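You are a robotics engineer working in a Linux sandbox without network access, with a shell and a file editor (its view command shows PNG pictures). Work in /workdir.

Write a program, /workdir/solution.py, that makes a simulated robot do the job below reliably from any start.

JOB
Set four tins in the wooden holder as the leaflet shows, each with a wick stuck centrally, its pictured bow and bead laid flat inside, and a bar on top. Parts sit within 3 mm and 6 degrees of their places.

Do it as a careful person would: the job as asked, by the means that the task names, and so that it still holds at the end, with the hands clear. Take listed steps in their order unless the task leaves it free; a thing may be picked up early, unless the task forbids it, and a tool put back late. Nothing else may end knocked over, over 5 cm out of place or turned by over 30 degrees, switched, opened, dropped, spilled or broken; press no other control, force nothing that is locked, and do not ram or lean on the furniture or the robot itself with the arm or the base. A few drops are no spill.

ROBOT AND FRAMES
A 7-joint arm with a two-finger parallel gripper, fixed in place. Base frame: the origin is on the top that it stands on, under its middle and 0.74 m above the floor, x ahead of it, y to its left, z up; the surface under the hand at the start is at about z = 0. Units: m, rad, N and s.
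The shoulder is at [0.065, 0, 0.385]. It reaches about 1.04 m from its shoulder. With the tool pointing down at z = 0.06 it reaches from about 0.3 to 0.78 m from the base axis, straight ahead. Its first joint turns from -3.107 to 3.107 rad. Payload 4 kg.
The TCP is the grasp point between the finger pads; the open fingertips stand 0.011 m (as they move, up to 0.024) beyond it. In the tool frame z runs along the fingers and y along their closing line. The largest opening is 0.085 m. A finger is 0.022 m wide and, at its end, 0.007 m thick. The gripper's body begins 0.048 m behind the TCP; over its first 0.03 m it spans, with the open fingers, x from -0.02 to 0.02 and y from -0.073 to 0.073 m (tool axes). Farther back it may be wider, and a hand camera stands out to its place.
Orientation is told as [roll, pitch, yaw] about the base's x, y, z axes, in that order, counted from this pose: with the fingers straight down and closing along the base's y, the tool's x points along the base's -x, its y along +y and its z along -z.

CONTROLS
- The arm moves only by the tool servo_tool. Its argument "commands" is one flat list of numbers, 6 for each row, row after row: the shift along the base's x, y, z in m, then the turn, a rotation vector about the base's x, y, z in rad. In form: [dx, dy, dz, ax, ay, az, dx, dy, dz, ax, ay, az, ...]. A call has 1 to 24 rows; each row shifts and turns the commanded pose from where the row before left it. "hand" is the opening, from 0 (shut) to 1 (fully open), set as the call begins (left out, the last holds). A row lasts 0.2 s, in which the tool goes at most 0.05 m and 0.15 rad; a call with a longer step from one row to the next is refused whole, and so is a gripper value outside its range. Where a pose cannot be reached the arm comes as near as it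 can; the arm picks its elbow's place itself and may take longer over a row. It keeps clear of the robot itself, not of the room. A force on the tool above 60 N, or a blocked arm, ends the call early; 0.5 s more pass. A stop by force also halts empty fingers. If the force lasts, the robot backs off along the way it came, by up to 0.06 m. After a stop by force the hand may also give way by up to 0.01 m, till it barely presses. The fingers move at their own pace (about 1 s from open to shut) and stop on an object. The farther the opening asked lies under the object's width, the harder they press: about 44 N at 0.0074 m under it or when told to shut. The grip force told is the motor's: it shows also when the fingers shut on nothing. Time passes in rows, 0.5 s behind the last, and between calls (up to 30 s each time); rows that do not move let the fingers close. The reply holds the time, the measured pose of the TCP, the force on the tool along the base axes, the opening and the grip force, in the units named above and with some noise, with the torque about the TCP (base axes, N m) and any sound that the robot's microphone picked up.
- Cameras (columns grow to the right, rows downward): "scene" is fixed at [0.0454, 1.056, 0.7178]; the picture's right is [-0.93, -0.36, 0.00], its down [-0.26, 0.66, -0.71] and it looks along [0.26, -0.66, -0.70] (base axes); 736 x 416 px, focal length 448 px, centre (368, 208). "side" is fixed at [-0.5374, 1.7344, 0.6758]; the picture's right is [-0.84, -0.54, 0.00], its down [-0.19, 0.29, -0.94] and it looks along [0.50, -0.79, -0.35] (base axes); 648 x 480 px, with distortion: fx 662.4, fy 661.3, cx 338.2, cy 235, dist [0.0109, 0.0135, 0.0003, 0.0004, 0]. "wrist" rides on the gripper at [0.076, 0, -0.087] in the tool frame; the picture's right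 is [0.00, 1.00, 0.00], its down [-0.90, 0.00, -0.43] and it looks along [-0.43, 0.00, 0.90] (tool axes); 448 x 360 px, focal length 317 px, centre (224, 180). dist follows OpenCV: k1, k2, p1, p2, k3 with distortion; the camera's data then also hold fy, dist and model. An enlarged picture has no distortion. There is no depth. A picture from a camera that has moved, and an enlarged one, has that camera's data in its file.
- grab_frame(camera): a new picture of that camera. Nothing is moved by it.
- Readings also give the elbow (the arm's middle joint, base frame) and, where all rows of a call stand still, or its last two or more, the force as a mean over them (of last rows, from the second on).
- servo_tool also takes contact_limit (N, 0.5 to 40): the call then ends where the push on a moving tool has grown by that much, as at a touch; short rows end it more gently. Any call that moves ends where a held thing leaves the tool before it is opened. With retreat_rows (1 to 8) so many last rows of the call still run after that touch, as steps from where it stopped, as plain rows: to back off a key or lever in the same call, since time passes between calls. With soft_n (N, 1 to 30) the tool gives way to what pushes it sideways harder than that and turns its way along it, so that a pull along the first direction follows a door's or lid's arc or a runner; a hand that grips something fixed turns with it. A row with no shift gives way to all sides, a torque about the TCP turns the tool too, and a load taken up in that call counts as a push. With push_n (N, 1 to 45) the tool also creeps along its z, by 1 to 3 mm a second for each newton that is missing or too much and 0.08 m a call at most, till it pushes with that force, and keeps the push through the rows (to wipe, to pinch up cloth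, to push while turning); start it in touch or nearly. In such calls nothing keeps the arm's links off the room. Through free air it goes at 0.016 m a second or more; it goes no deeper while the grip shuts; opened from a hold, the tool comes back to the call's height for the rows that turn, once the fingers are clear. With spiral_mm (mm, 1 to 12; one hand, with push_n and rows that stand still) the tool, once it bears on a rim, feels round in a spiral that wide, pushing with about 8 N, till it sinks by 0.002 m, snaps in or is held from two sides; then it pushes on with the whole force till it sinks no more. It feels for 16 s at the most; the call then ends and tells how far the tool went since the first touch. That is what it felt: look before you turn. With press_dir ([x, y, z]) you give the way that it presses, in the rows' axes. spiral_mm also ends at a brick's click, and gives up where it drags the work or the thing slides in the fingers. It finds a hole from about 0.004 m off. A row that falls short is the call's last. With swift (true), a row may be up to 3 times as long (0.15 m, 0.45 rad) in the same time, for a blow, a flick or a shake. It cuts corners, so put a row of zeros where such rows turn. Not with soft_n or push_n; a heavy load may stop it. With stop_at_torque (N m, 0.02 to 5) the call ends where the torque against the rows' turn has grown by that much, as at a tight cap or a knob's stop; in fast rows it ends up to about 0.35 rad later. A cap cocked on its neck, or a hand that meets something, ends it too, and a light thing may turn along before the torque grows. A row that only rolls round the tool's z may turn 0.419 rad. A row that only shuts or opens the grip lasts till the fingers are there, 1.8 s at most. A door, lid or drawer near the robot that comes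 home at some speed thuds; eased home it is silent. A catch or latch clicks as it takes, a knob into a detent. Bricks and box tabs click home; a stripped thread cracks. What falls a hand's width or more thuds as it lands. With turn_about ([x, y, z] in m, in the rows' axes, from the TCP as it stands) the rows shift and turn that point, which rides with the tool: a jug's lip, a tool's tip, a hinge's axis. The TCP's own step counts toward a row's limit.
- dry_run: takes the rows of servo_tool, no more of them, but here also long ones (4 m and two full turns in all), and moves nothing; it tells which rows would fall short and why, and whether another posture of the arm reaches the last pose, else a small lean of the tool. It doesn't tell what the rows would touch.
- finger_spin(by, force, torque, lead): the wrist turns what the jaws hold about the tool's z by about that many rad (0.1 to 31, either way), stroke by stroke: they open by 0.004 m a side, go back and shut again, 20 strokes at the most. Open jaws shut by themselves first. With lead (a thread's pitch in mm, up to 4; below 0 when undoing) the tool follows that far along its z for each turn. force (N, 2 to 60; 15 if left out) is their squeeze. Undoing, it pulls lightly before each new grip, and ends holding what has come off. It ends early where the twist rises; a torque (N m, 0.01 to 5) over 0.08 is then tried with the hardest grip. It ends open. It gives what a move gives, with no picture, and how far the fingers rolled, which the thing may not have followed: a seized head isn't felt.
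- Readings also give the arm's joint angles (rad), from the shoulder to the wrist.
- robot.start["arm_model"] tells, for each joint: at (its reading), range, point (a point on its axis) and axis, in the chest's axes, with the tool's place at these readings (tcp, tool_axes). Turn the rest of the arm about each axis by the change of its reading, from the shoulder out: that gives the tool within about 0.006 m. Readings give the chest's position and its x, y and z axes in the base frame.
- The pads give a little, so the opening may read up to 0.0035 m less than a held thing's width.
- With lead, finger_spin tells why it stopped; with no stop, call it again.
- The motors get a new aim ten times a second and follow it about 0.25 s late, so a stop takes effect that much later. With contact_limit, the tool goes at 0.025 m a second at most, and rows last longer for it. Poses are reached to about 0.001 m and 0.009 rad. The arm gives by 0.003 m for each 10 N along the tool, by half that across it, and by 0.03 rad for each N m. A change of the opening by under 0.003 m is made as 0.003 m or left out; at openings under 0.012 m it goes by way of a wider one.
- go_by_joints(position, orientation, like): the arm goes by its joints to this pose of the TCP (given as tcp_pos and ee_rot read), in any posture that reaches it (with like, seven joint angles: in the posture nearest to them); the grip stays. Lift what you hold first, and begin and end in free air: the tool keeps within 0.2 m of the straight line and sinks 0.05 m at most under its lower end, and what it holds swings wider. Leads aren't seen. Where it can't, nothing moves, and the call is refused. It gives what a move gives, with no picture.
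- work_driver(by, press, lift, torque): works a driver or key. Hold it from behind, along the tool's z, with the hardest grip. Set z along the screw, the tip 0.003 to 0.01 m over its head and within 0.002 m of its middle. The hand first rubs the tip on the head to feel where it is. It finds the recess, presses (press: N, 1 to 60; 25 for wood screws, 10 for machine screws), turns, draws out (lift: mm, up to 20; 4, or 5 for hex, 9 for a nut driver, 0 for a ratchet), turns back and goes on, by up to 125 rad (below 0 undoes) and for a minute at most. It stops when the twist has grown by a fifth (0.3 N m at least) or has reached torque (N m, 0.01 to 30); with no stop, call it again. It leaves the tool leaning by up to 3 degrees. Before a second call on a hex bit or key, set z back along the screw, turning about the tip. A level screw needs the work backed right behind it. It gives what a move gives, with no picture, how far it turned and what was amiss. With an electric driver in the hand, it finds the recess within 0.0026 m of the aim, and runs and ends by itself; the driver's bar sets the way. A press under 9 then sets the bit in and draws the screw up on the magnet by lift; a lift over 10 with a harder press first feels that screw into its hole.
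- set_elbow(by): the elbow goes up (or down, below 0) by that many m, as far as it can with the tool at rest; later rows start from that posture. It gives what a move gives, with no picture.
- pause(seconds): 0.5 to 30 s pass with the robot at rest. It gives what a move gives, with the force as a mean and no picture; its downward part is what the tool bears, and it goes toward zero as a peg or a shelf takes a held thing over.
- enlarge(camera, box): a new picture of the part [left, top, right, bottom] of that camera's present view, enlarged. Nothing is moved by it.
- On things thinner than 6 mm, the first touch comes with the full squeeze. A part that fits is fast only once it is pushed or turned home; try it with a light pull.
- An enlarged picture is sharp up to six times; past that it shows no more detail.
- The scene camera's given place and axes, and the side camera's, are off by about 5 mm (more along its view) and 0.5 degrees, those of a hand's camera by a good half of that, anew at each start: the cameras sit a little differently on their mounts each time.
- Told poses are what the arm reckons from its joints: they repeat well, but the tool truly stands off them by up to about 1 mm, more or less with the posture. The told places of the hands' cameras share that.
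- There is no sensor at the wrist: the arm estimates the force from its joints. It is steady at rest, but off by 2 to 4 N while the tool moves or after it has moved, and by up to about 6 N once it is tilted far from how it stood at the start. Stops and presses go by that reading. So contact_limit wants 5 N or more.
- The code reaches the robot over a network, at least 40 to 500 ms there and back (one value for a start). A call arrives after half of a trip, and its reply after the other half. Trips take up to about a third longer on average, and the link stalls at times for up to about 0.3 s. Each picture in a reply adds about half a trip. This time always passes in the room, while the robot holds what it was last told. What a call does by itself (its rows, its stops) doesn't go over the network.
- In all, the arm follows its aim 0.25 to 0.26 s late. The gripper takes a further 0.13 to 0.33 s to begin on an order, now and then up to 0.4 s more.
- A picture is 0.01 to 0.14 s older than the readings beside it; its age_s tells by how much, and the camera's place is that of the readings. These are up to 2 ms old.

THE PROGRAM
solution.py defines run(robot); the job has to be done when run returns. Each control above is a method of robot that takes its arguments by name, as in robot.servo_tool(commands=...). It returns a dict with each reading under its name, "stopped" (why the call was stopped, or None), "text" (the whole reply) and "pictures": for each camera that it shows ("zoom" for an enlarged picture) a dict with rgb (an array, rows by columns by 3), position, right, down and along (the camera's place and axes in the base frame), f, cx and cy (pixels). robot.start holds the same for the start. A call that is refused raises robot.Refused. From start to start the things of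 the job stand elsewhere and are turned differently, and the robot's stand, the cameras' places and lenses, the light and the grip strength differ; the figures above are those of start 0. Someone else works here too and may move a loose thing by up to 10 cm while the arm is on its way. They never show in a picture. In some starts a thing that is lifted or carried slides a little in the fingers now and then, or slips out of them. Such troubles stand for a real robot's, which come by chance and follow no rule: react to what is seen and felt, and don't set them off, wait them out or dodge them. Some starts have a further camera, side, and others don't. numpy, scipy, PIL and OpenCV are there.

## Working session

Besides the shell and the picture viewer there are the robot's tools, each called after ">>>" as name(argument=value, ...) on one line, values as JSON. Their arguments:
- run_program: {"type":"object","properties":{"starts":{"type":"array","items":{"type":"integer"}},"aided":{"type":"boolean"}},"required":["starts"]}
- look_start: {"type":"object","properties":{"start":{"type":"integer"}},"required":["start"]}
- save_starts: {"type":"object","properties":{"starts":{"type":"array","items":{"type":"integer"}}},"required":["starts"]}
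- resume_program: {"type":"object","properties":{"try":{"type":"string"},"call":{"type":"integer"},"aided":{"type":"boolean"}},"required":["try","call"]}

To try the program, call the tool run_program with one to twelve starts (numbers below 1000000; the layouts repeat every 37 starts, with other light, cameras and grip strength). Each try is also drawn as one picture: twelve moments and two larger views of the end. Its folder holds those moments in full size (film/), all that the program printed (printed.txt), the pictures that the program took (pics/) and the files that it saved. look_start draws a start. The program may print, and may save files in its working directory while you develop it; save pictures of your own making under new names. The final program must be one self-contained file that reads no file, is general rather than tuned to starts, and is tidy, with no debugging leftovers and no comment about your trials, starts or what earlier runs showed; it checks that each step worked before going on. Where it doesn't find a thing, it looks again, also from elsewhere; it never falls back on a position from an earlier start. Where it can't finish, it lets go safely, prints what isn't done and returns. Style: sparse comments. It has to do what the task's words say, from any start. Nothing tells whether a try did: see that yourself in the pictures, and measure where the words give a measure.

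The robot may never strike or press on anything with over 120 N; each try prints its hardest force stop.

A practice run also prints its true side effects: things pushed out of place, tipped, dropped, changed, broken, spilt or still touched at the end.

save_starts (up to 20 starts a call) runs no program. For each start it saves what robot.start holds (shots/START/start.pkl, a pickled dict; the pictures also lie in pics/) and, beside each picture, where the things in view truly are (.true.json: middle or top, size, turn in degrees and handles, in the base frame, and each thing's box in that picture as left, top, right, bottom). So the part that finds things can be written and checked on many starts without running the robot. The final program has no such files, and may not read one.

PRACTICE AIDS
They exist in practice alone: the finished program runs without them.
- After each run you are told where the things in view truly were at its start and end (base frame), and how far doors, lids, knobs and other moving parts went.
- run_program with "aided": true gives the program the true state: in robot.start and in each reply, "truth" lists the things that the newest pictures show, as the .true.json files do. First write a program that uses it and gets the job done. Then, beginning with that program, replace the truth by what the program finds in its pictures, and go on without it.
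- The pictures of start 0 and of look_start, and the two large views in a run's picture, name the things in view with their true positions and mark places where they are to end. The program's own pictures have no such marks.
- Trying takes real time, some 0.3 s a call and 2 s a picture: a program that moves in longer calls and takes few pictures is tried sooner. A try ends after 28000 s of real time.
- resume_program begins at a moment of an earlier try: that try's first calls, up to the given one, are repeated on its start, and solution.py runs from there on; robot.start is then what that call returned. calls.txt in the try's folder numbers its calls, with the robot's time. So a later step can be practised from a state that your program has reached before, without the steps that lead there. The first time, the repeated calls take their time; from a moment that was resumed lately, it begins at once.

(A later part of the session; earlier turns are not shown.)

```bash
cd /workdir; ./lg 038 0 | awk '/PLAN 0 bead/{f=1} f' | head -120
```

```text
848s PLAN 0 bead [ -68.81 -198.88 4. ] yaw -136.6 sc 0.88 cost 0.5 DFalse RFalse lean [-7. 13. 0.] twist 2.72 w 0.022
864s look #86 bead [ -69.55 -199.14 4. ] yaw -136.6 sc 0.96 d [-0.75 -0.27] 0.0 TRUE [ -69.04 -199.47 11. ] yaw -0 tilt 0
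869s feel [ -3.03 -2.32 -13.66] False z 35.6 F [ 0.7 -0.4 -1.7]
874s took gap 0.014 19.4 q [ 0.6 0.8 -0.5 2.3 0.7 0.4 2. ]
885s feel [-0.59 0.29 -9.9 ] False z 32.2 F [-0.6 2.7 0. ]
889s parked
889s PLAN 0 bead [-160. -20. 0.] yaw 90.0 sc 0.96 cost 0.17 DTrue RFalse lean [ 5. -0. 0.] twist 0.04 w 0.022
893s look #87 bead [-160.16 -18.99 0. ] yaw 90.0 sc 0.96 d [-0.16 1.01] 0.0 TRUE [-159.93 -19.42 7. ] yaw -133 tilt 0
897s feel [ 0.17 0.95 -13.7 ] False z 30.2 F [0. 1. 0.]
903s took gap 0.0148 18.2 q [ 1.6 0.8 0.1 2.2 -0.5 0.1 0.5]
910s look #88 tin [-45.86 42.98 6. ] yaw -0.0 sc 1.00 d [ 0.2 -0.02] 0.0 TRUE [-46.89 42.51 19. ] yaw 12 tilt 0
910s look #89 bead [-60.5 43.33 71.39] yaw 1.6 sc 0.95 d [-0.28 -0.43] 0.0 TRUE [-60.89 43.52 78. ] yaw 139 tilt 0
920s glide left 0.02
922s feel [-0. -0. -9.] True z 39.3 F [-1. 0.2 -2.4]
922s look #90 tin [-45.65 42.68 6. ] yaw -0.0 sc 1.00 d [ 0.21 -0.3 ] 0.0 TRUE [-46.89 42.51 19. ] yaw 12 tilt 0
922s look #91 bead [-60.55 43.86 8. ] yaw 1.6 sc 0.85 d [-1.04 -0.09] 0.0 TRUE [-60.89 43.52 16. ] yaw 139 tilt 0
928s glide left -0.25
931s feel [-0. -0. -9.] True z 38.5 F [-1.3 1.1 -1.8]
931s look #92 tin [-45.84 42.78 6. ] yaw -0.0 sc 1.00 d [-0.19 0.1 ] 0.0 TRUE [-46.89 42.51 19. ] yaw 12 tilt 0
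931s look #93 bead [-59.75 43.09 8. ] yaw 1.6 sc 0.85 d [-0.54 -0.26] 0.0 TRUE [-59.89 42.52 15. ] yaw 139 tilt 0
944s INSPECT #95 0 | tin [-0.09 0.16] 0.0 m0.06 s1.00 t0 | wick [-1.74 1.29] 0.0 m0.72 s0.82 t0 | bow [11.24 1.24] -0.1 m0.87 s0.93 t0 | bead [-13.97 0.36] 0.0 m0.47 s0.96 t0
944s PLAN 1 bead [ -26.89 -198.87 4. ] yaw -106.8 sc 0.81 cost 0.17 DTrue RFalse lean [-5. 0. 0.] twist -2.55 w 0.022
952s look #96 bead [ -27.21 -199.83 4. ] yaw -106.8 sc 0.93 d [-0.33 -0.95] 0.0 TRUE [ -27.04 -199.5 11. ] yaw -0 tilt 0
958s feel [ 0.33 -1.25 -13.9 ] False z 34.0 F [-2.4 0.3 -0.4]
965s took gap 0.014 21.2 q [ 1. 0.7 0.1 2.4 -0.5 0. -2.1]
969s look #97 tin [46.64 42.69 6. ] yaw -0.0 sc 1.00 d [ 0.22 -0.26] 0.0 TRUE [46.11 42.45 19. ] yaw 84 tilt 0
969s look #98 bead [32.81 42.89 71.57] yaw -14.2 sc 0.92 d [ 0.15 -0.28] 0.0 TRUE [32.11 42.46 79. ] yaw 93 tilt 0
976s glide left -0.6
979s feel [-0. -0. -9.] True z 38.6 F [-1.5 0.2 -0.5]
979s look #99 tin [46.88 42.2 6. ] yaw -0.0 sc 1.00 d [ 0.24 -0.49] 0.0 TRUE [46.11 42.45 19. ] yaw 84 tilt 0
979s look #100 bead [32.61 43.4 8. ] yaw -14.2 sc 0.73 d [ 0.06 -0.37] 0.0 TRUE [32.11 43.46 15. ] yaw 93 tilt 0
985s glide left -0.94
988s feel [-0. -0. -9.] True z 38.2 F [-0.1 0.2 -0.3]
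988s look #101 tin [46.81 42.24 6. ] yaw -0.0 sc 1.00 d [-0.06 0.04] 0.0 TRUE [46.11 42.45 19. ] yaw 84 tilt 0
988s look #102 bead [32.22 42.69 8. ] yaw -14.2 sc 0.73 d [-0.14 -0.58] 0.0 TRUE [32.11 42.46 15. ] yaw 93 tilt 0
1001s INSPECT #104 1 | tin [-0.06 0.14] 0.0 m0.05 s1.00 t0 | wick [-2.68 0.55] 0.0 m0.91 s1.00 t0 | bow [12.52 2.87] 1.9 m1.49 s0.96 t0 | bead [-14.14 0.5 ] 0.0 m0.54 s0.91 t0
1014s feel [-0. -0. -8.] True z 40.6 F [ 0.1 -1.6 0.4]
1018s glide left 0.09
1026s INSPECT #106 1 | tin [-0.13 0.1 ] 0.0 m0.06 s1.00 t0 | wick [-2.46 0.65] 0.0 m0.85 s1.00 t0 | bow [10.65 0.1 ] 0.0 m0.65 s0.95 t0 | bead [-13.4 9.66] 0.0 m3.23 s0.91 t73
1026s PLAN 2 bead [ 57.22 -199.17 4. ] yaw -133.9 sc 0.84 cost 0.17 DTrue RFalse lean [ 4. -2. 0.] twist 0.36 w 0.022
1033s look #107 bead [ 56.92 -199.06 4. ] yaw -133.9 sc 0.94 d [-0.3 0.1] 0.0 TRUE [ 56.96 -199.55 11. ] yaw -0 tilt 0
1040s feel [ 0.68 1.07 -13.6 ] False z 34.1 F [-1. 1.9 -1.4]
1045s took gap 0.0144 16.5 q [ 0.8 0.7 0.2 2.4 1.2 -0.2 -0.9]
1049s look #108 tin [ 46.27 -43.78 6. ] yaw -0.0 sc 1.00 d [ 0.3 -0.46] 0.0 TRUE [ 45.05 -43.55 19. ] yaw -55 tilt 0
1049s look #109 bead [ 31.41 -42.82 71.43] yaw 167.6 sc 0.93 d [0.06 0.21] 0.0 TRUE [ 31.05 -42.54 79. ] yaw -57 tilt 1
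1055s glide left -0.3
1058s feel [-0. -0. -9.] True z 38.5 F [-0.4 1.7 -0.5]
1058s look #110 tin [ 46.36 -43.8 6. ] yaw -0.0 sc 1.00 d [ 0.09 -0.02] 0.0 TRUE [ 45.05 -43.55 19. ] yaw -55 tilt 0
1058s look #111 bead [ 32.14 -43.63 8. ] yaw 167.6 sc 0.77 d [-0.51 0.1 ] 0.0 TRUE [ 32.05 -43.54 15. ] yaw -57 tilt 1
1070s INSPECT #113 2 | tin [-0.13 -0.25] 0.0 m0.09 s1.00 t0 | wick [-2.52 -0.31] 0.0 m0.85 s0.86 t0 | bow [11.54 0.68] -0.4 m0.94 s0.89 t0 | bead [-14.11 -0.03] 0.0 m0.50 s0.93 t0
1070s PLAN 3 bead [ 15.22 -198.89 4. ] yaw -146.3 sc 0.83 cost 0.17 DTrue RFalse lean [ 2. -4. 0.] twist -0.31 w 0.022
1078s look #114 bead [ 14.85 -199.09 4. ] yaw -146.3 sc 0.93 d [-0.37 -0.2 ] 0.0 TRUE [ 32.05 -43.54 16. ] yaw -57 tilt 0
1082s feel [ 0.98 0.35 -13.9 ] False z 33.7 F [-1. 0.3 -2.9]
1087s took gap 0.0148 17.0 q [ 1.1 0.8 0.4 2.5 1.1 -0.3 -1.4]
1090s look #115 tin [-45.3 -43.06 6. ] yaw -0.0 sc 1.00 d [ 0.06 -0.31] 0.0 TRUE [-45.95 -43.49 19. ] yaw -105 tilt 0
1090s look #116 bead [-61.01 -43.23 72.4 ] yaw -175.1 sc 0.93 d [0.34 0.41] 0.0 TRUE [-59.89 42.52 16. ] yaw 139 tilt 0
1097s glide left -0.68
1100s feel [-0. -0. -9.] True z 38.1 F [-2.1 0.8 -0.1]
1100s look #117 tin [-45.49 -43.19 6. ] yaw -0.0 sc 1.00 d [-0.19 -0.13] 0.0 TRUE [-45.95 -43.49 19. ] yaw -105 tilt 0
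1100s look #118 bead [-60.68 -43.44 8. ] yaw -175.1 sc 0.80 d [-0.23 0.4 ] 0.0 TRUE [-59.89 42.52 16. ] yaw 139 tilt 0
1106s glide left -0.66
1109s feel [-0. -0. -9.] True z 38.0 F [-1.4 0.7 -0.2]
1109s look #119 tin [-45.47 -43.23 6. ] yaw -0.0 sc 1.00 d [ 0.03 -0.04] 0.0 TRUE [-45.95 -43.49 19. ] yaw -105 tilt 0
1109s look #120 bead [-59.85 -44.2 8. ] yaw -175.1 sc 0.81 d [0.4 0.04] 0.0 TRUE [-59.89 42.52 16. ] yaw 139 tilt 0
1121s INSPECT #122 3 | tin [-0.27 -0.27] 0.0 m0.13 s1.00 t0 | wick [-3.08 -0.69] 0.0 m1.05 s0.93 t0 | bow [10.75 -0.4 ] -1.1 m0.71 s0.90 t0 | bead [-14.38 -1.01] 0.0 m0.68 s0.92 t0
1129s PLAN 0 bar [112.56 153.95 0. ] yaw 83.1 sc 0.93 cost 0.0 DTrue RFalse lean [ 0. -0. 0.] twist 0.36 w 0.026
1137s look #125 bar [112.61 154.26 0. ] yaw 83.0 sc 1.00 d [0.06 0.3 ] -0.1 TRUE [112.18 153.41 6. ] yaw -7 tilt 0
1142s feel [ 0.43 -0.05 -14.16] False z 28.0 F [-3. 1.9 -0.2]
1147s took gap 0.014 18.4 q [ 1. 1.1 -0.2 1.1 0.2 0.9 0.2]
1150s look #126 tin [-46.69 43.96 6. ] yaw -0.0 sc 0.88 d [-0.6 0.8] 0.0 TRUE [-46.89 42.51 19. ] yaw 12 tilt 0
1150s look #127 bar [-47.64 43.64 71.8 ] yaw 89.1 sc 0.62 d [-0.71 -0.09] -1.0 TRUE [-46.89 42.51 77. ] yaw -0 tilt 0
1154s feel [ -0. -0. -16.] False z 77.2 F [-1.6 1.8 -1.8]
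1157s feel [-0.55 0.35 -6.8 ] False z 57.0 F [-0.2 0.1 3.1]
1166s INSPECT #129 0 | tin [0.43 0.11] 0.0 m0.15 s0.85 t0 | wick [-1.21 1.24] 0.0 m0.67 s0.82 t0 | bow [11.77 1.19] -0.1 m1.00 s0.93 t0 | bead [-13.44 0.31] 0.0 m0.43 s0.96 t0 | bar [-1.33 0.91] 1.0 m0.65 s1.00
1175s PLAN 1 bar [ 14.33 168.03 0. ] yaw 98.1 sc 0.98 cost 0.0 DTrue RFalse lean [ 0. -0. 0.] twist 0.47 w 0.026
1180s look #132 bar [ 14.48 168.2 0. ] yaw 97.9 sc 1.00 d [0.15 0.17] -0.2 TRUE [ 14.19 167.47 6. ] yaw -172 tilt 0
1187s feel [ 0.09 0.13 -13.86] False z 28.0 F [-0.4 3.7 -2. ]
1192s took gap 0.014 18.0 q [ 1.1 1.1 -0.3 1.2 0.3 0.9 0.3]
1195s look #133 tin [45.46 43.8 6. ] yaw -0.0 sc 0.88 d [-0.41 0.7 ] 0.0 TRUE [45.11 42.45 19. ] yaw 83 tilt 0
1195s look #134 bar [43.3 43.57 72.4 ] yaw 90.0 sc 0.78 d [-0.43 0.42] -0.2 TRUE [43.11 42.45 78. ] yaw 180 tilt 0
1202s feel [ -0. -0. -16.] False z 77.9 F [-0.1 1. 2.1]
1205s feel [ 0.63 0.07 -6.8 ] False z 57.7 F [-0.7 1.4 3. ]
1215s INSPECT #136 1 | tin [0.02 0.06] 0.0 m0.02 s0.85 t0 | wick [-2.3 0.61] 0.0 m0.80 s1.00 t0 | bow [10.81 0.06] 0.0 m0.65 s0.95 t0 | bead [-13.24 9.63] 0.0 m3.22 s0.91 t73 | bar [-0.88 1.21] 0.3 m0.50 s1.00 
1222s PLAN 2 bar [231.52 300.78 0. ] yaw 145.0 sc 1.00 cost 1.17 DFalse RFalse lean [ 16. -11. 0.] twist -0.1 w 0.085
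1229s look #139 bar [232.43 300.85 0. ] yaw 145.0 sc 1.00 d [0.91 0.06] 0.1 TRUE [232.27 300.33 6. ] yaw -125 tilt 0
1235s feel [ 2.85 3.61 -12.91] False z 17.7 F [-0.5 0.1 0.3]
1242s took gap 0.076 21.6 q [ 1. 1.3 -0.1 0.6 0.1 0.8 -0.2]
1249s feel [-0.47 -0.04 -9.9 ] False z 20.0 F [-1.7 2.4 0.6]
1253s parked
1261s PLAN 2 bar [-140. 160. 0.] yaw 180.0 sc 1.00 cost 0.0 DTrue RFalse lean [ 0. -0. 0.] twist -1.51 w 0.026
1267s look #142 bar [-139.65 159.62 0. ] yaw -179.9 sc 1.00 d [ 0.35 -0.38] 0.2 TRUE [-139.82 159.57 6. ] yaw -90 tilt 0
1272s feel [ -0.13 0.25 -13.56] False z 28.7 F [0.5 0.3 1.9]
1279s took gap 0.014 17.9 q [ 1.6 1. 0.2 1.4 -0.3 0.7 -1.3]
1284s look #143 tin [ 45.59 -42.69 6. ] yaw -0.0 sc 0.89 d [-0.28 0.57] 0.0 TRUE [ 45.05 -43.55 19. ] yaw -55 tilt 0
1284s look #144 bar [ 44.56 -42.26 72.3 ] yaw -90.1 sc 0.78 d [-0.3 1.12] -0.2 TRUE [ 45.05 -43.55 78. ] yaw -0 tilt 0
1288s feel [ -0. -0. -16.] False z 77.3 F [-1. 0.3 0.3]
1291s feel [-0.14 -0.29 -7.2 ] False z 58.3 F [-1.4 0.4 1.3]
1300s INSPECT #146 2 | tin [ 0.24 -0.15] 0.0 m0.10 s0.83 t0 | wick [-2.15 -0.21] 0.0 m0.80 s0.86 t0 | bow [11.91 0.78] -0.4 m0.99 s0.89 t0 | bead [-13.74 0.07] 0.0 m0.47 s0.93 t30 | bar [-0.98 -0.03] 0.7 m0.41 
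1308s PLAN 3 bar [36.1 98.82 0. ] yaw 4.2 sc 0.79 cost 0.93 DFalse RFalse lean [10. 1. -0.] twist -2.62 w 0.085
1316s look #149 bar [35.78 98.11 0. ] yaw 4.6 sc 0.65 d [-0.32 -0.72] 0.4 TRUE [45.11 43.45 35. ] yaw 180 tilt 0
1322s feel [ -0.71 2.56 -14.11] False z 17.3 F [-0.7 1. -0.1]
1327s took gap 0.076 16.6 q [ 1.4 1. 0.5 1.7 -1. 0.6 -1.8]
1340s feel [ 0.35 -0.22 -10.3 ] False z 18.5 F [-1.6 -1.4 0. ]
1345s parked
1352s PLAN 3 bar [-140. 160. 0.] yaw 180.0 sc 0.65 cost 0.0 DTrue RFalse lean [ 0. -0. 0.] twist -1.51 w 0.026
1358s look #152 bar [-139.56 159.57 0. ] yaw 179.8 sc 1.00 d [ 0.44 -0.43] -0.2 TRUE [-47.89 43.51 35. ] yaw 1 tilt 0
1363s feel [ -0.55 -0.01 -13.96] False z 28.6 F [-1.7 -0.2 0.2]
1369s took gap 0.014 18.0 q [ 1.7 1. 0.4 1.4 -0.5 0.8 -1.1]
1374s look #153 tin [-46.72 -42.69 6. ] yaw -0.0 sc 0.90 d [-0.46 0.58] 0.0 TRUE [-46.95 -43.49 19. ] yaw -107 tilt 0
1374s look #154 bar [-48.31 -42.48 72.1 ] yaw -89.8 sc 0.78 d [-0.54 0.52] 0.6 TRUE [-47.89 43.51 35. ] yaw 1 tilt 0
1378s feel [ -0. -0. -16.] False z 77.3 F [-0.8 0.3 0. ]
1380s feel [ 0.24 0.05 -7.3 ] False z 57.5 F [-1.8 1.9 4.5]
1390s INSPECT #156 3 | tin [ 0.13 -0.03] 0.0 m0.04 s0.85 t0 | wick [-2.69 -0.45] 0.0 m0.95 s0.93 t0 | bow [11.15 -0.16] -1.1 m0.74 s0.90 t0 | bead [-13.98 -0.77] 0.0 m0.56 s0.92 t0 | bar [-1.44 0.63] -0.3 m0.57
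!! Not done: bead 2
!! real 654
```

View /workdir/runs/038_start0/film.png

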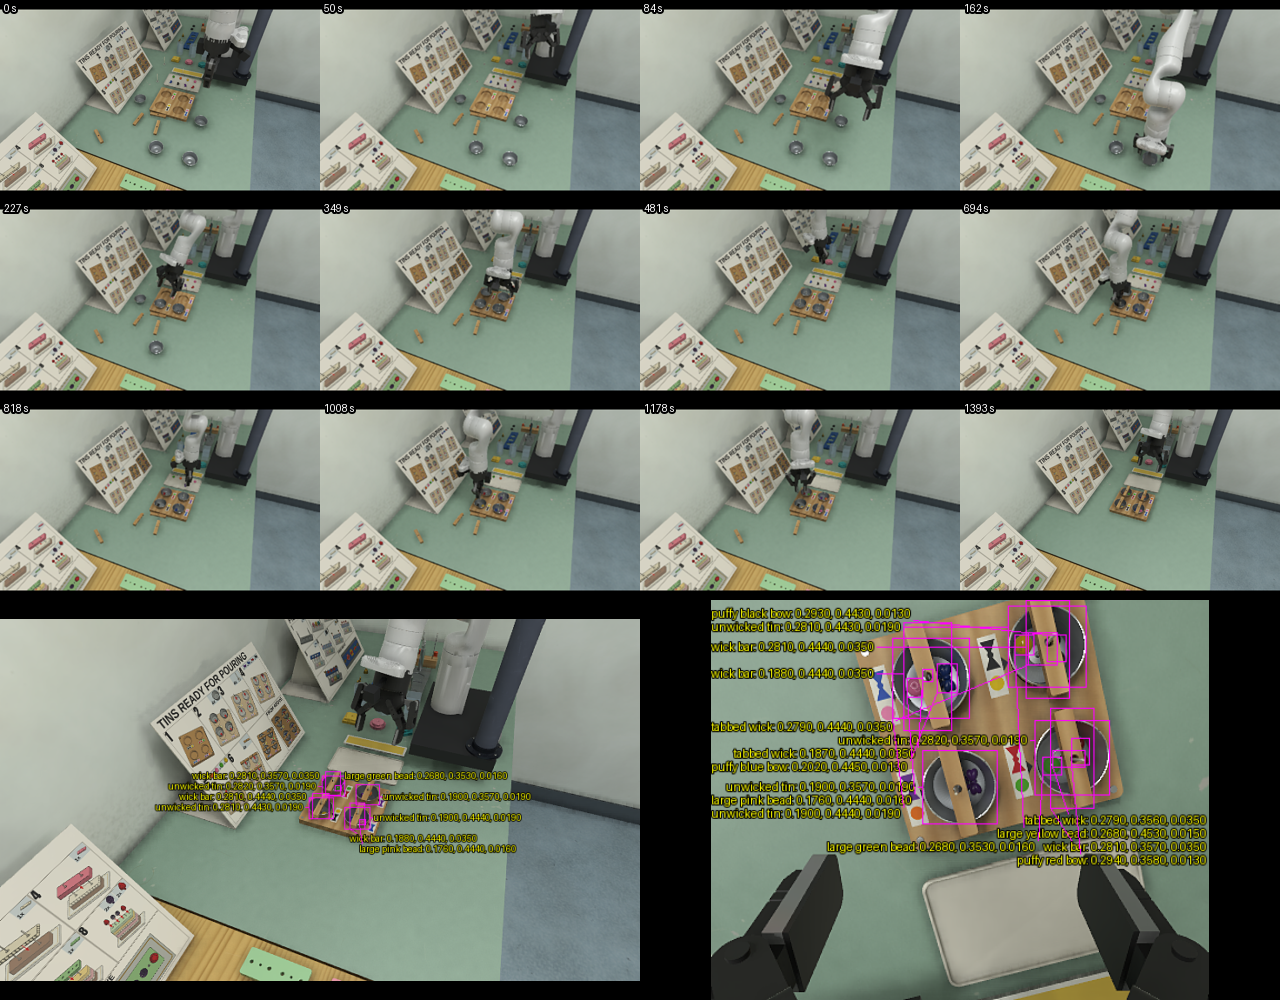

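```bash
cd /workdir; for s in 0 2 3 4 5; do echo == $s; ./lg 038 $s 250 | grep -E 'INSPECT|!!' | sed 's/ s[01]\.[0-9]*//g; s/| tin \[/T[/; s/ 0\.0 m/ m/g' | awk '/bow/' ; done
```

```text
== 0
618s INSPECT #63 0 T[0.37 0.32] m0.16 t0 | wick [-2.07 1.1 ] m0.85 t0 | bow [12.88 0.67] 0.2 m1.27 t0
643s INSPECT #65 0 T[-0.06 0.01] m0.02 t0 | wick [-2.12 0.71] m0.74 t0 | bow [10.58 0.45] m0.63 t0
686s INSPECT #70 1 T[0.56 0.52] m0.26 t0 | wick [-1.79 0.97] m0.80 t0 | bow [11.88 1.12] m1.02 t0
709s INSPECT #72 1 T[ 0.42 -0.05] m0.14 t0 | wick [-1.81 0.28] m0.75 t0 | bow [11.19 0.34] 0.1 m0.76 t0
785s INSPECT #78 2 T[ 0.36 -0.23] m0.14 t0 | wick [-2.27 -0.73] m0.89 t0 | bow [12.88 -0.11] 0.3 m1.26 t0
809s INSPECT #80 2 T[-0.03 -0.32] m0.11 t0 | wick [-1.79 -0.65] m0.63 t0 | bow [10.87 -0.38] -0.5 m0.68 t0
848s INSPECT #85 3 T[0.64 0.24] m0.23 t0 | wick [-1.8 -0.74] m0.88 t0 | bow [11.53 0.61] 0.4 m0.87 t0
944s INSPECT #95 0 T[-0.09 0.16] m0.06 t0 | wick [-1.74 1.29] m0.72 t0 | bow [11.24 1.24] -0.1 m0.87 t0 | bead [-13.97 0.36] m0.47 t0
1001s INSPECT #104 1 T[-0.06 0.14] m0.05 t0 | wick [-2.68 0.55] m0.91 t0 | bow [12.52 2.87] 1.9 m1.49 t0 | bead [-14.14 0.5 ] m0.54 t0
1026s INSPECT #106 1 T[-0.13 0.1 ] m0.06 t0 | wick [-2.46 0.65] m0.85 t0 | bow [10.65 0.1 ] m0.65 t0 | bead [-13.4 9.66] m3.23 t73
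1070s INSPECT #113 2 T[-0.13 -0.25] m0.09 t0 | wick [-2.52 -0.31] m0.85 t0 | bow [11.54 0.68] -0.4 m0.94 t0 | bead [-14.11 -0.03] m0.50 t0
1121s INSPECT #122 3 T[-0.27 -0.27] m0.13 t0 | wick [-3.08 -0.69] m1.05 t0 | bow [10.75 -0.4 ] -1.1 m0.71 t0 | bead [-14.38 -1.01] m0.68 t0
1166s INSPECT #129 0 T[0.43 0.11] m0.15 t0 | wick [-1.21 1.24] m0.67 t0 | bow [11.77 1.19] -0.1 m1.00 t0 | bead [-13.44 0.31] m0.43 t0 | bar [-1.33 0.91] 1.0 m0.65 t0
1215s INSPECT #136 1 T[0.02 0.06] m0.02 t0 | wick [-2.3 0.61] m0.80 t0 | bow [10.81 0.06] m0.65 t0 | bead [-13.24 9.63] m3.22 t73 | bar [-0.88 1.21] 0.3 m0.50 t0
1300s INSPECT #146 2 T[ 0.24 -0.15] m0.10 t0 | wick [-2.15 -0.21] m0.80 t0 | bow [11.91 0.78] -0.4 m0.99 t0 | bead [-13.74 0.07] m0.47 t30 | bar [-0.98 -0.03] 0.7 m0.41 t0
1390s INSPECT #156 3 T[ 0.13 -0.03] m0.04 t0 | wick [-2.69 -0.45] m0.95 t0 | bow [11.15 -0.16] -1.1 m0.74 t0 | bead [-13.98 -0.77] m0.56 t0 | bar [-1.44 0.63] -0.3 m0.57 t0
== 2
609s INSPECT #60 0 T[0.49 0.49] m0.23 t0 | wick [-1.14 0.98] m0.56 t0 | bow [10.35 0.37] -1.7 m0.56 t6
633s INSPECT #62 0 T[0.33 0.53] m0.21 t0 | wick [-0.97 1.06] m0.48 t0 | bow [12.28 0.06] 0.7 m1.07 t0
660s INSPECT #64 0 T[0.36 0.53] m0.21 t0 | wick [-0.98 1.01] m0.47 t0 | bow [12.22 1. ] 0.7 m1.10 t0
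680s INSPECT #66 0 T[0.22 0.5 ] m0.18 t0 | wick [-1.03 0.92] m0.46 t0 | bow [11.86 0.68] 0.5 m0.97 t0
725s INSPECT #71 1 T[0.18 0.03] m0.06 t0 | wick [-1.53 0.28] m0.58 t0 | bow [11.41 -0.09] 0.3 m0.81 t0
768s INSPECT #76 2 T[ 0.53 -0.22] m0.19 t0 | wick [-0.64 0.48] m0.46 t0 | bow [11.55 -0.3 ] -0.1 m0.86 t5
795s INSPECT #78 2 T[ 0.55 -0.08] m0.18 t0 | wick [-0.68 0.7 ] m0.48 t0 | bow [11.81 0.09] -0.0 m0.93 t5
822s INSPECT #80 2 T[ 0.61 -0.12] m0.21 t0 | wick [-0.64 0.68] m0.49 t0 | bow [12.31 0.45] 1.2 m1.09 t0
848s INSPECT #82 2 T[ 0.13 -0.53] m0.18 t0 | wick [-1.18 0.26] m0.51 t0 | bow [11.7 -0.1] 0.1 m0.90 t0
891s INSPECT #87 3 T[-0.32 0.1 ] m0.11 t0 | wick [-2.68 -0.76] m0.93 t0 | bow [9.98 0.07] -0.5 m0.54 t0
952s INSPECT #94 0 T[-0.23 0.68] m0.24 t0 | wick [-2.24 1.45] m0.89 t0 | bow [11.56 -0.05] -2.1 m0.95 t0 | bead [-16.46 3.15] m1.66 t37
1004s INSPECT #103 1 T[-0.12 -0.52] m0.18 t0 | wick [-2.29 -0.41] m0.77 t0 | bow [12.35 -1.91] -0.9 m1.26 t0 | bead [-16.19 -1.12] m1.25 t38
1034s INSPECT #105 1 T[-0.61 -0.17] m0.21 t0 | wick [-2.21 0.2 ] m0.74 t0 | bow [10.65 0.11] -0.0 m0.78 t0 | bead [-15.79 -0.73] m1.09 t32
1095s INSPECT #114 2 T[-0.07 0.58] m0.20 t0 | wick [-1.66 1.56] m0.76 t0 | bow [12.77 2.32] -0.9 m1.44 t0 | bead [-13.24 1.51] m0.55 t0
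1121s INSPECT #116 2 T[-0.64 -0.02] m0.21 t0 | wick [-1.75 0.74] m0.63 t0 | bow [10.8 -0.04] -0.7 m0.82 t0 | bead [-13.69 0.65] m0.42 t0
1145s INSPECT #118 2 T[-0.83 -0.14] m0.28 t0 | wick [-1.95 0.65] m0.68 t0 | bow [11.72 0.93] -0.6 m1.21 t0 | bead [-13.68 0.63] m0.42 t0
1172s INSPECT #120 2 T[-0.91 -0.19] m0.31 t0 | wick [-2.05 0.8 ] m0.73 t0 | bow [10.7 -0.08] -0.4 m0.87 t0 | bead [-13.08 -3.94] m1.32 t32
1217s INSPECT #127 3 T[-0.15 -0.69] m0.24 t0 | wick [-2.6 -1.27] m0.97 t0 | bow [11.23 -3.13] -4.4 m1.29 t0 | bead [-14.24 -0.44] m0.57 t37
1246s INSPECT #129 3 T[-0.4 0.32] m0.17 t0 | wick [-2.43 -0.25] m0.81 t0 | bow [10.39 -0.77] 0.3 m0.74 t0 | bead [-13.3 -8.92] m3.08 t32
1298s INSPECT #136 0 T[-0.66 0.52] m0.28 t0 | wick [-2.67 1.29] m0.99 t0 | bow [11.13 -0.21] -2.1 m0.95 t0 | bead [-16.89 2.99] m1.74 t37 | bar [-1.38 0.31] 0.5 m0.47 t0
1350s INSPECT #143 1 T[0.26 0.18] m0.11 t0 | wick [-1.33 0.55] m0.55 t0 | bow [11.52 0.46] -0.0 m0.86 t0 | bead [-14.91 -0.38] m0.88 t32 | bar [-0.17 -0.47] 0.3 m0.26 t0
1406s INSPECT #150 2 T[-0.32 0.19] m0.12 t0 | wick [-1.46 1.18] m0.63 t0 | bow [11.29 0.3 ] -0.4 m0.87 t0 | bead [-12.49 -3.56] m1.26 t32 | bar [-0.23 0.46] 0.9 m0.17 t0
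1491s INSPECT #160 3 T[-0.31 0.39] m0.17 t0 | wick [-2.34 -0.17] m0.78 t0 | bow [10.48 -0.7 ] 0.3 m0.74 t0 | bead [-13.21 -8.85] m3.08 t32 | bar [-1.39 -0.11] -0.3 m0.47 t0
== 3
510s INSPECT #54 0 T[0.65 0.19] m0.22 t0 | wick [-1.21 0.24] m0.62 t0 | bow [13.11 0.45] -0.6 m1.34 t0
529s INSPECT #56 0 T[ 0.51 -0.01] m0.17 t0 | wick [-1.37 0.12] m0.63 t0 | bow [11.47 0.63] -0.7 m0.86 t0
568s INSPECT #61 1 T[ 0.6 -0.71] m0.31 t0 | wick [-1.25 0.12] m0.68 t0 | bow [11.39 -1.99] -6.9 m1.15 t0
589s INSPECT #63 1 T[ 0.58 -0.7 ] m0.30 t0 | wick [-1.32 0.32] m0.72 t0 | bow [11.67 -0.55] m0.90 t0
611s INSPECT #65 1 T[ 0.52 -0.68] m0.28 t0 | wick [-1.27 0.11] m0.65 t0 | bow [11.44 -0.21] 0.1 m0.82 t0
652s INSPECT #70 2 T[ 0.45 -0.35] m0.19 t0 | wick [-1.22 -0.66] m0.57 t0 | bow [13.08 -0.52] 0.4 m1.33 t0
678s INSPECT #72 2 T[ 0.18 -0.39] m0.14 t0 | wick [-1.44 -0.63] m0.55 t0 | bow [11.56 -0.64] 0.4 m0.88 t0
715s INSPECT #77 3 T[ 0.62 -0.33] m0.23 t0 | wick [-1.46 -0.06] m0.70 t0 | bow [11.42 -0.3 ] -0.8 m0.82 t0
766s INSPECT #86 0 T[0.18 0.2 ] m0.09 t0 | wick [-2.08 0.54] m0.76 t0 | bow [13.1 0.67] -0.8 m1.34 t0 | bead [-13.92 0.05] m0.50 t0
788s INSPECT #88 0 T[-0.12 0.14] m0.06 t0 | wick [-2.28 0.45] m0.77 t0 | bow [10.89 0.59] -0.5 m0.72 t0 | bead [-16.56 1.48] m1.41 t23
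836s INSPECT #97 1 T[0.67 0.08] m0.23 t0 | wick [-1.64 1.12] m0.84 t0 | bow [12.64 -1.51] 1.3 m1.28 t0 | bead [-13.09 0.64] m0.43 t0
859s INSPECT #99 1 T[ 0.34 -0.32] m0.16 t0 | wick [-1.34 0.53] m0.63 t0 | bow [11.28 0.98] 0.4 m0.84 t0 | bead [-12.69 -4.96] m1.65 t38
885s INSPECT #101 1 T[ 0.46 -0.28] m0.18 t0 | wick [-1.18 0.99] m0.69 t0 | bow [12. -0.23] 0.2 m0.99 t0 | bead [-12.73 -4.97] m1.66 t38
906s INSPECT #103 1 T[ 0.49 -0.31] m0.19 t0 | wick [-0.61 0.99] m0.57 t0 | bow [11.56 0.8 ] 0.2 m0.90 t0 | bead [-12.9 -4.82] m1.61 t38
926s INSPECT #105 1 T[ 0.42 -0.21] m0.16 t0 | wick [0.03 0.92] m0.40 t0 | bow [11.82 -0.07] m0.93 t0 | bead [-12.91 -5.02] m1.68 t38
976s INSPECT #114 2 T[ 0.05 -0.43] m0.14 t0 | wick [-1.72 -0.66] m0.61 t0 | bow [13.17 0.16] 0.5 m1.35 t0 | bead [-12.96 -0.58] m0.23 t0
1000s INSPECT #116 2 T[ 0.03 -0.2 ] m0.07 t0 | wick [-1.78 -0.47] m0.61 t0 | bow [11.43 -0.3 ] 0.6 m0.82 t0 | bead [-13.62 -4.26] m1.46 t30
1040s INSPECT #123 3 T[0.37 0.04] m0.12 t0 | wick [-2.25 0.43] m0.88 t0 | bow [11.82 0.58] -1.1 m0.95 t0 | bead [-13.72 0.24] m0.50 t23
1082s INSPECT #130 0 T[0.02 0.36] m0.12 t0 | wick [-2.14 0.67] m0.75 t0 | bow [11.03 0.81] -0.5 m0.76 t0 | bead [-16.42 1.7 ] m1.39 t23 | bar [-1.56 0.49] m0.54 t0
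1128s INSPECT #137 1 T[ 0.39 -0.62] m0.24 t0 | wick [0. 0.51] m0.40 t0 | bow [11.79 -0.47] m0.94 t0 | bead [-12.94 -5.42] m1.81 t31 | bar [-0.09 -0.03] 0.3 m0.25 t0
1207s INSPECT #147 2 T[ 0.05 -0.68] m0.23 t0 | wick [-1.75 -0.95] m0.67 t0 | bow [11.45 -0.78] 0.6 m0.86 t0 | bead [-13.6 -4.74] m1.61 t32 | bar [-1.23 -0.43] 0.6 m0.44 t0
== 4
617s INSPECT #70 0 T[ 0.25 -0.45] m0.17 t0 | wick [-2.01 0.28] m0.79 t0 | bow [10.69 -0.49] 0.9 m0.64 t0
650s INSPECT #75 1 T[ 0.07 -0.59] m0.20 t0 | wick [-1.25 0.56] m0.59 t0 | bow [10.5 -0.63] -0.9 m0.61 t6
670s INSPECT #77 1 T[0.34 0.18] m0.13 t0 | wick [-0.91 1.4 ] m0.58 t0 | bow [11.07 0.31] -0.6 m0.73 t5
690s INSPECT #79 1 T[0.4 0.21] m0.15 t0 | wick [-1.11 1.29] m0.62 t0 | bow [11.76 0.72] -0.9 m0.94 t0
709s INSPECT #81 1 T[0.34 0.19] m0.13 t0 | wick [-1.09 1.2 ] m0.59 t0 | bow [12.13 0.42] -0.9 m1.03 t0
729s INSPECT #83 1 T[-0.01 0. ] m0.01 t0 | wick [-1.48 1.18] m0.63 t0 | bow [11.31 -0.03] -0.9 m0.79 t0
765s INSPECT #88 2 T[0.02 0.3 ] m0.10 t0 | wick [-1.77 1.23] m0.72 t0 | bow [13.15 0.42] -0.1 m1.35 t0
787s INSPECT #90 2 T[-0.53 -0.18] m0.19 t0 | wick [-2.21 0.84] m0.79 t0 | bow [10.57 0.11] -0.4 m0.73 t0
818s INSPECT #95 3 T[-0.14 -0.34] m0.12 t0 | wick [-1.68 -0.05] m0.56 t0 | bow [10.29 -0.26] -0.3 m0.57 t0
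837s INSPECT #97 3 T[0.22 0.48] m0.18 t0 | wick [-1.01 0.33] m0.41 t0 | bow [11.07 0.4 ] 1.1 m0.73 t0
855s INSPECT #99 3 T[0.25 0.44] m0.17 t0 | wick [-1.13 0.55] m0.46 t0 | bow [12.39 -0.68] 1.7 m1.12 t0
877s INSPECT #101 3 T[-0.2 0.32] m0.12 t0 | wick [-1.82 0.56] m0.63 t0 | bow [11.21 0.48] 0.8 m0.81 t0
930s INSPECT #108 0 T[-0.19 0.29] m0.12 t0 | wick [-3.22 1.66] m1.21 t0 | bow [12.32 -0.24] -4.5 m1.15 t0 | bead [-15.81 0.68] m1.09 t0
950s INSPECT #110 0 T[-0.47 0.37] m0.20 t0 | wick [-3.35 1.47] m1.22 t0 | bow [9.12 0.68] -1.3 m0.49 t0 | bead [-15.72 0.7 ] m1.06 t0
970s INSPECT #112 0 T[-0.44 0.34] m0.18 t0 | wick [-3.45 1.42] m1.24 t0 | bow [9.75 1.29] m0.62 t0 | bead [-15.74 0.66] m1.07 t0
1011s INSPECT #119 1 T[-0.02 0.07] m0.03 t0 | wick [-2.05 1.29] m0.81 t0 | bow [13.01 1.78] -0.7 m1.42 t0 | bead [-12.91 -0.67] m0.27 t0
1034s INSPECT #121 1 T[-0.53 -0.2 ] m0.19 t0 | wick [-2.23 1.37] m0.87 t0 | bow [10.99 0.21] 0.1 m0.85 t0 | bead [-16.63 -0.7 ] m1.36 t38
1072s INSPECT #128 2 T[-0.35 0.37] m0.17 t0 | wick [-2.24 1.3 ] m0.86 t0 | bow [12.28 2.97] 1.5 m1.46 t0 | bead [-13.47 0.09] m0.29 t0
1094s INSPECT #130 2 T[-0.5 -0.2] m0.18 t0 | wick [-2.44 0.85] m0.86 t0 | bow [10.61 0.05] -0.2 m0.73 t0 | bead [-13.72 -5.17] m1.76 t38
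1139s INSPECT #139 3 T[-0. 0.41] m0.14 t0 | wick [-1.73 0.52] m0.60 t0 | bow [11.77 1.65] 0.7 m1.07 t0 | bead [-15.9 2.28] m1.34 t0
1160s INSPECT #141 3 T[-0.4 -0.04] m0.13 t0 | wick [-1.93 0.08] m0.65 t0 | bow [11.1 -0.06] 1.2 m0.84 t0 | bead [-15.43 1.38] m1.05 t0
1199s INSPECT #148 0 T[-0.33 0.35] m0.16 t0 | wick [-3.34 1.43] m1.21 t1 | bow [9.86 1.3 ] m0.64 t0 | bead [-15.63 0.67] m1.03 t0 | bar [-1.53 0.44] 0.3 m0.53 t0
1238s INSPECT #155 1 T[-0.27 0.33] m0.14 t0 | wick [-1.97 1.9 ] m0.91 t0 | bow [11.24 0.74] 0.1 m0.85 t0 | bead [-16.38 -0.17] m1.26 t32 | bar [-1.39 1.04] -0.0 m0.58 t0
1314s INSPECT #165 2 T[-0.23 -0.14] m0.09 t0 | wick [-2.17 0.91] m0.79 t0 | bow [10.88 0.11] -0.2 m0.73 t0 | bead [-13.45 -5.11] m1.73 t38 | bar [-1.02 0.13] -0.3 m0.34 t0
1459s INSPECT #175 3 T[-0.45 -0.23] m0.17 t0 | wick [-1.99 -0.11] m0.66 t0 | bow [11.04 -0.26] 1.2 m0.84 t0 | bead [-15.49 1.18] m1.04 t0 | bar [-1.41 -0.87] 0.2 m0.55 t0
== 5
549s INSPECT #59 0 T[ 0.54 -0.06] m0.18 t0 | wick [-1.7 0.15] m0.75 t0 | bow [10.59 0.11] 0.3 m0.60 t5
573s INSPECT #61 0 T[0.45 0.15] m0.16 t0 | wick [-1.8 0.36] m0.76 t0 | bow [11.6 0.21] 0.9 m0.87 t0
618s INSPECT #66 1 T[ 0.08 -0.68] m0.23 t0 | wick [-1.77 -0.12] m0.64 t0 | bow [10.39 -0.64] 0.2 m0.59 t5
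641s INSPECT #68 1 T[0.35 0.51] m0.21 t0 | wick [-1.34 0.97] m0.59 t0 | bow [12.55 0.6 ] 0.4 m1.17 t0
664s INSPECT #70 1 T[-0.09 -0.05] m0.03 t0 | wick [-1.72 0.53] m0.60 t0 | bow [11.18 0.46] m0.79 t0
710s INSPECT #75 2 T[ 0.2 -0.62] m0.22 t0 | wick [-1.62 -0.41] m0.61 t0 | bow [10.76 -1.31] -3.6 m0.77 t5
735s INSPECT #77 2 T[ 0.58 -0.02] m0.19 t0 | wick [-1.38 0.44] m0.67 t0 | bow [12.35 0.37] -0.2 m1.10 t0
762s INSPECT #79 2 T[-0.06 -0.27] m0.09 t0 | wick [-1.92 -0.08] m0.64 t0 | bow [10.97 -0.54] -0.3 m0.71 t0
800s INSPECT #84 3 T[ 0.21 -0.62] m0.22 t0 | wick [-1.03 -0.2 ] m0.44 t0 | bow [ 9.75 -0.21] -1.7 m0.46 t0
822s INSPECT #86 3 T[ 0.63 -0.46] m0.26 t0 | wick [-0.38 -0.08] m0.36 t0 | bow [11.86 -0.42] -0.2 m0.95 t0
843s INSPECT #88 3 T[0.73 0.14] m0.25 t0 | wick [-0.39 0.52] m0.39 t0 | bow [12.39 0.23] 0.3 m1.10 t0
866s INSPECT #90 3 T[-0.19 -0.2 ] m0.09 t0 | wick [-1.46 0.29] m0.50 t0 | bow [11.27 -0.06] 0.1 m0.83 t0
929s INSPECT #99 0 T[-0.04 -0.59] m0.20 t0 | wick [-2.53 0.07] m0.86 t0 | bow [10.62 -1.77] -2.6 m0.85 t0 | bead [-14.24 -0.11] m0.56 t0
979s INSPECT #108 1 T[ 0.32 -0.36] m0.16 t0 | wick [-1.73 0.29] m0.72 t0 | bow [13.7 -0.55] -0.4 m1.52 t0 | bead [-13.22 0.33] m0.39 t0
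1004s INSPECT #110 1 T[ 0.3 -0.07] m0.10 t0 | wick [-1.66 0.52] m0.68 t0 | bow [11.56 -0.45] -0.2 m0.87 t0 | bead [-13.22 0.66] m0.39 t0
1060s INSPECT #119 2 T[-0.02 -0.42] m0.14 t0 | wick [-2.16 0.05] m0.73 t0 | bow [12.54 2.03] 4.5 m1.41 t0 | bead [-13.31 0.73] m0.45 t0
1085s INSPECT #121 2 T[-0. -0.46] m0.15 t0 | wick [-1.98 -0.17] m0.67 t0 | bow [11.01 0.4 ] 0.6 m0.76 t0 | bead [-12.88 9.14] m3.20 t73
1135s INSPECT #130 3 T[-0.03 -0.31] m0.10 t0 | wick [-1.88 0.44] m0.67 t0 | bow [12.63 -0.47] -0.9 m1.19 t0 | bead [-15.94 -0.51] m1.13 t0
1162s INSPECT #132 3 T[-0.47 -0.39] m0.20 t0 | wick [-2.11 0.31] m0.71 t0 | bow [11.05 -0.2 ] -1.1 m0.85 t0 | bead [-16.23 -0.77] m1.24 t0
1207s INSPECT #139 0 T[ 0.17 -0.31] m0.12 t0 | wick [-2.33 0.35] m0.86 t0 | bow [10.82 -1.49] -2.6 m0.82 t0 | bead [-14.04 0.17] m0.56 t73 | bar [-0.66 1.07] 1.7 m0.54 t0
1250s INSPECT #146 1 T[ 0.55 -0.11] m0.19 t0 | wick [-1.41 0.48] m0.68 t0 | bow [11.81 -0.49] -0.2 m0.94 t0 | bead [-12.97 0.62] m0.39 t31 | bar [0.02 0.18] 0.3 m0.20 t0
1335s INSPECT #156 2 T[-0.15 -0.55] m0.19 t0 | wick [-2.12 -0.25] m0.71 t0 | bow [10.87 0.32] 0.6 m0.76 t0 | bead [-13.02 9.05] m3.20 t73 | bar [ 0.07 -0.16] 0.5 m0.15 t0
1412s INSPECT #166 3 T[-0.4 -0.33] m0.17 t0 | wick [-2.05 0.36] m0.69 t0 | bow [11.12 -0.15] -1.1 m0.85 t0 | bead [-16.16 -0.72] m1.21 t73 | bar [-0.9 0.2] m0.31 t0
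```

```bash
cd /workdir; ./lg 038 1 | awk '/PLAN 2 bow/{f=1} f' | head -40; grep -n 'left the tool' runs/038_start1/trace.txt | cut -c1-220; ./lg 038 1 | grep -n -B3 -A25 'PLAN . wick.*0.1[0-9]\]' | head -60
```

```text
1064s PLAN 2 bow [ -68.96 -153.13 4. ] yaw -14.8 sc 0.85 cost 0.8 DFalse RFalse lean [ 6. 23. -0.] twist -1.0 w 0.032
1073s look #86 bow [ -67.98 -152.91 4. ] yaw -14.7 sc 0.91 d [0.99 0.21] 0.2 TRUE [ -68.13 -152.63 8. ] yaw -15 tilt 0
1081s feel [ -5.19 1.58 -13.25] False z 32.4 F [ 1. 0.1 -0.1]
1087s took gap 0.0228 18.3 q [ 0.5 0.9 -0.3 2.3 -0.4 0.3 -0.6]
1092s STOP stopped in row 16: the held thing left the tool; the commanded pose is now the measured one gap 0.0191
!! bow 3: the arm was stopped: stopped in row 16: the held thing left the tool; the commanded pose is now the measured one
1203s STOCK 592 
1203s PLAN 2 bow [-144.01 -32.39 0. ] yaw -63.2 sc 0.85 cost 0.0 DTrue RFalse lean [ 0. -0. 0.] twist 0.54 w 0.032
1224s look #87 bow [-144.08 -31.98 0. ] yaw -63.1 sc 0.77 d [-0.07 0.41] 0.1 TRUE [-143.09 -31.6 4. ] yaw -63 tilt 0
1228s feel [ 0.43 0.05 -14.13] False z 25.6 F [1.8 0. 0.6]
1234s took gap 0.0228 18.1 q [ 1.3 0.8 -0.2 2.1 0.6 0.3 -0. ]
1238s STOP stopped in row 13: the held thing left the tool; the commanded pose is now the measured one gap 0.0156
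!! bow 3: the arm was stopped: stopped in row 13: the held thing left the tool; the commanded pose is now the measured one
1336s STOCK 650 
!! bow 3: no bow was found
!! Stopping: bow 3 could not be put in
!! Not done: bow 3, bow 4, bead 1, bead 2, bead 3, bead 4, bar 1, bar 2, bar 3, bar 4
!! real 652
472:699 1092s servo 22 [-108.5  141.5  -17.8 -154.6 -121.8 1819.9] -> [128.1 367.8  78.7] [   42.  -326. -1948.] q [ 1.24  0.91 -0.2   1.76  0.18  0.82 -0.34] F [1. 0. 1.] 0.0191 stopped in row 16: the held thing left th
517:806 1238s servo 15 [ 196.6  -19.6   29.7   -0.2    0.1 1101.1] -> [283.1 356.1  98.5] [9. 3. 1.] q [ 0.55  0.89 -0.68  1.94  0.92  0.65  1.32] F [2. 0. 1.] 0.0156 stopped in row 13: the held thing left the tool; the 
89-681s INSPECT #47 2 | tin [ 0.72 -0.26] 0.0 m0.26 s1.00 t0 | wick [-1.44 -0.75] 0.0 m0.74 s0.97 t0
90-681s PLAN 3 wick [ 99.07 -196.05 6.4 ] yaw -0.4 ax [ 0.99 -0.01 -0.1 ] sc 0.82 cost 1.5 DFalse RFalse lean [ 0. -0. 0.] twist -0.6 w 0.014
91-692s studied wick [ 100.51 -195.71 6.34] yaw -0.6 ax [ 0.99 -0.01 -0.11] sc 0.90
92:692s PLAN 3 wick [ 100.51 -195.71 6.34] yaw -0.6 ax [ 0.99 -0.01 -0.11] sc 0.90 cost 1.5 DFalse RFalse lean [ 0. -0. 0.] twist -0.61 w 0.014
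93-700s look #50 wick [ 100.38 -195.67 6.34] yaw -0.4 ax [ 0.99 -0.01 -0.11] sc 0.95 d [-0.14 0.04] 0.1 TRUE [ 127.86 -195.7 4. ] yaw 6 tilt 97
94-705s feel [ 0.26 -0.26 -12.44] False z 24.6 F [1.1 0.2 0.6]
95-706s feel [-0. -0. -2.] False z 23.9 F [0.9 0.2 3.4]
96-715s took gap 0.0023 22.4 q [ 0.6 0.8 0.1 2.1 -0.2 0.2 -0.4]
97-722s feel [ -0.1 -0.3 -10.44] False z 25.9 F [1.2 1. 0.8]
98-727s parked
99:727s PLAN 3 wick [-213.51 -43.38 7.5 ] yaw 60.0 ax [ 0.5 0.86 -0.12] sc 0.95 cost -0.6 DFalse RTrue lean [-35. 20. 0.] twist -0.38 w 0.016
100-734s studied wick [-213.23 -42.37 6.62] yaw 60.3 ax [ 0.49 0.86 -0.11] sc 0.77
101:734s PLAN 3 wick [-213.23 -42.37 6.62] yaw 60.3 ax [ 0.49 0.86 -0.11] sc 0.77 cost -0.6 DFalse RTrue lean [-35. 20. 0.] twist -0.38 w 0.016
102-741s look #53 wick [-213.28 -42.14 6.61] yaw 60.3 ax [ 0.49 0.86 -0.11] sc 0.94 d [-0.05 0.23] 0.0 TRUE [-199.08 -19.58 4. ] yaw 67 tilt 97
103-746s feel [-3.38 -6.54 -9.61] False z 25.2 F [1.2 1.3 1.4]
104-750s feel [-0. -0. -2.] True z 25.3 F [1.3 0.9 0.9]
105-757s took gap 0.0023 21.6 q [ 1.3 1.2 -0.2 1.3 -0.1 1.3 -0.3]
106-776s feel [ 0.13 -0.22 -9.98] False z 39.7 F [ 2.2 -0.1 1.4]
107-781s parked
108-781s PLAN 3 wick [-260. -40. 0.] yaw -150.0 ax [0. 0. 1.] sc 0.94 cost 0.0 DTrue RFalse lean [ 0. -0. 0.] twist 0.03 w 0.018
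109-789s look #54 wick [-260.68 -39.92 0.01] yaw -150.0 ax [-0. 0. 1.] sc 0.94 d [-0.68 0.08] 0.0 TRUE [-260.09 -39.56 27. ] yaw 163 tilt 0
110-797s feel [ -0.29 0.04 -26.19] False z 56.4 F [1. 1.1 0.9]
111-803s took gap 0.0023 21.7 q [ 1.8 0.7 0. 2.1 -0. 0.3 0. ]
112-806s look #55 tin [-45.89 -42.35 6. ] yaw -0.0 sc 1.00 d [-0.07 0.46] 0.0 TRUE [-45.09 -42.64 19. ] yaw 94 tilt 0
113-806s look #56 wick [-48.46 -42.66 43.62] yaw -165.5 ax [-0. 0.01 1. ] sc 0.96 d [-0.75 0.02] 0.0 TRUE [-48.09 -42.64 71. ] yaw 169 tilt 0
114-813s glide left -0.38
115-816s feel [-0. -0. -9.] True z 64.2 F [ 0.9 0.2 -1. ]
116-816s look #57 tin [-46.11 -42.63 6. ] yaw -0.0 sc 1.00 d [-0.22 -0.29] 0.0 TRUE [-45.09 -43.64 19. ] yaw 93 tilt 0
117-816s look #58 wick [-48.18 -41.71 8. ] yaw -165.5 ax [-0. 0.01 1. ] sc 0.92 d [-0.47 0.07] 0.0 TRUE [-47.09 -41.64 35. ] yaw 168 tilt 0
118-822s glide left -0.48
119-825s feel [-0. -0. -9.] True z 64.1 F [ 0.6 0.4 -0.7]
120-825s look #59 tin [-46.19 -42.93 6. ] yaw -0.0 sc 1.00 d [-0.08 -0.3 ] 0.0 TRUE [-45.09 -43.64 19. ] yaw 90 tilt 0
121-825s look #60 wick [-48.93 -42.73 8. ] yaw -165.5 ax [-0. 0.01 1. ] sc 0.92 d [-1.02 0.05] 0.0 TRUE [-48.09 -43.64 35. ] yaw 157 tilt 0
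122-834s glide left -0.85
123-837s feel [-0. -0. -9.] True z 63.9 F [ 0.1 -0.1 0.2]
124-837s look #61 tin [-45.6 -42.59 6. ] yaw -0.0 sc 1.00 d [0.59 0.35] 0.0 TRUE [-44.09 -42.64 19. ] yaw 90 tilt 0
125-837s look #62 wick [-48.9 -42.63 8. ] yaw -165.5 ax [-0. 0.01 1. ] sc 0.89 d [-0.79 0.05] 0.0 TRUE [-48.09 -42.64 35. ] yaw 158 tilt 0
126-848s glide left -0.21
```

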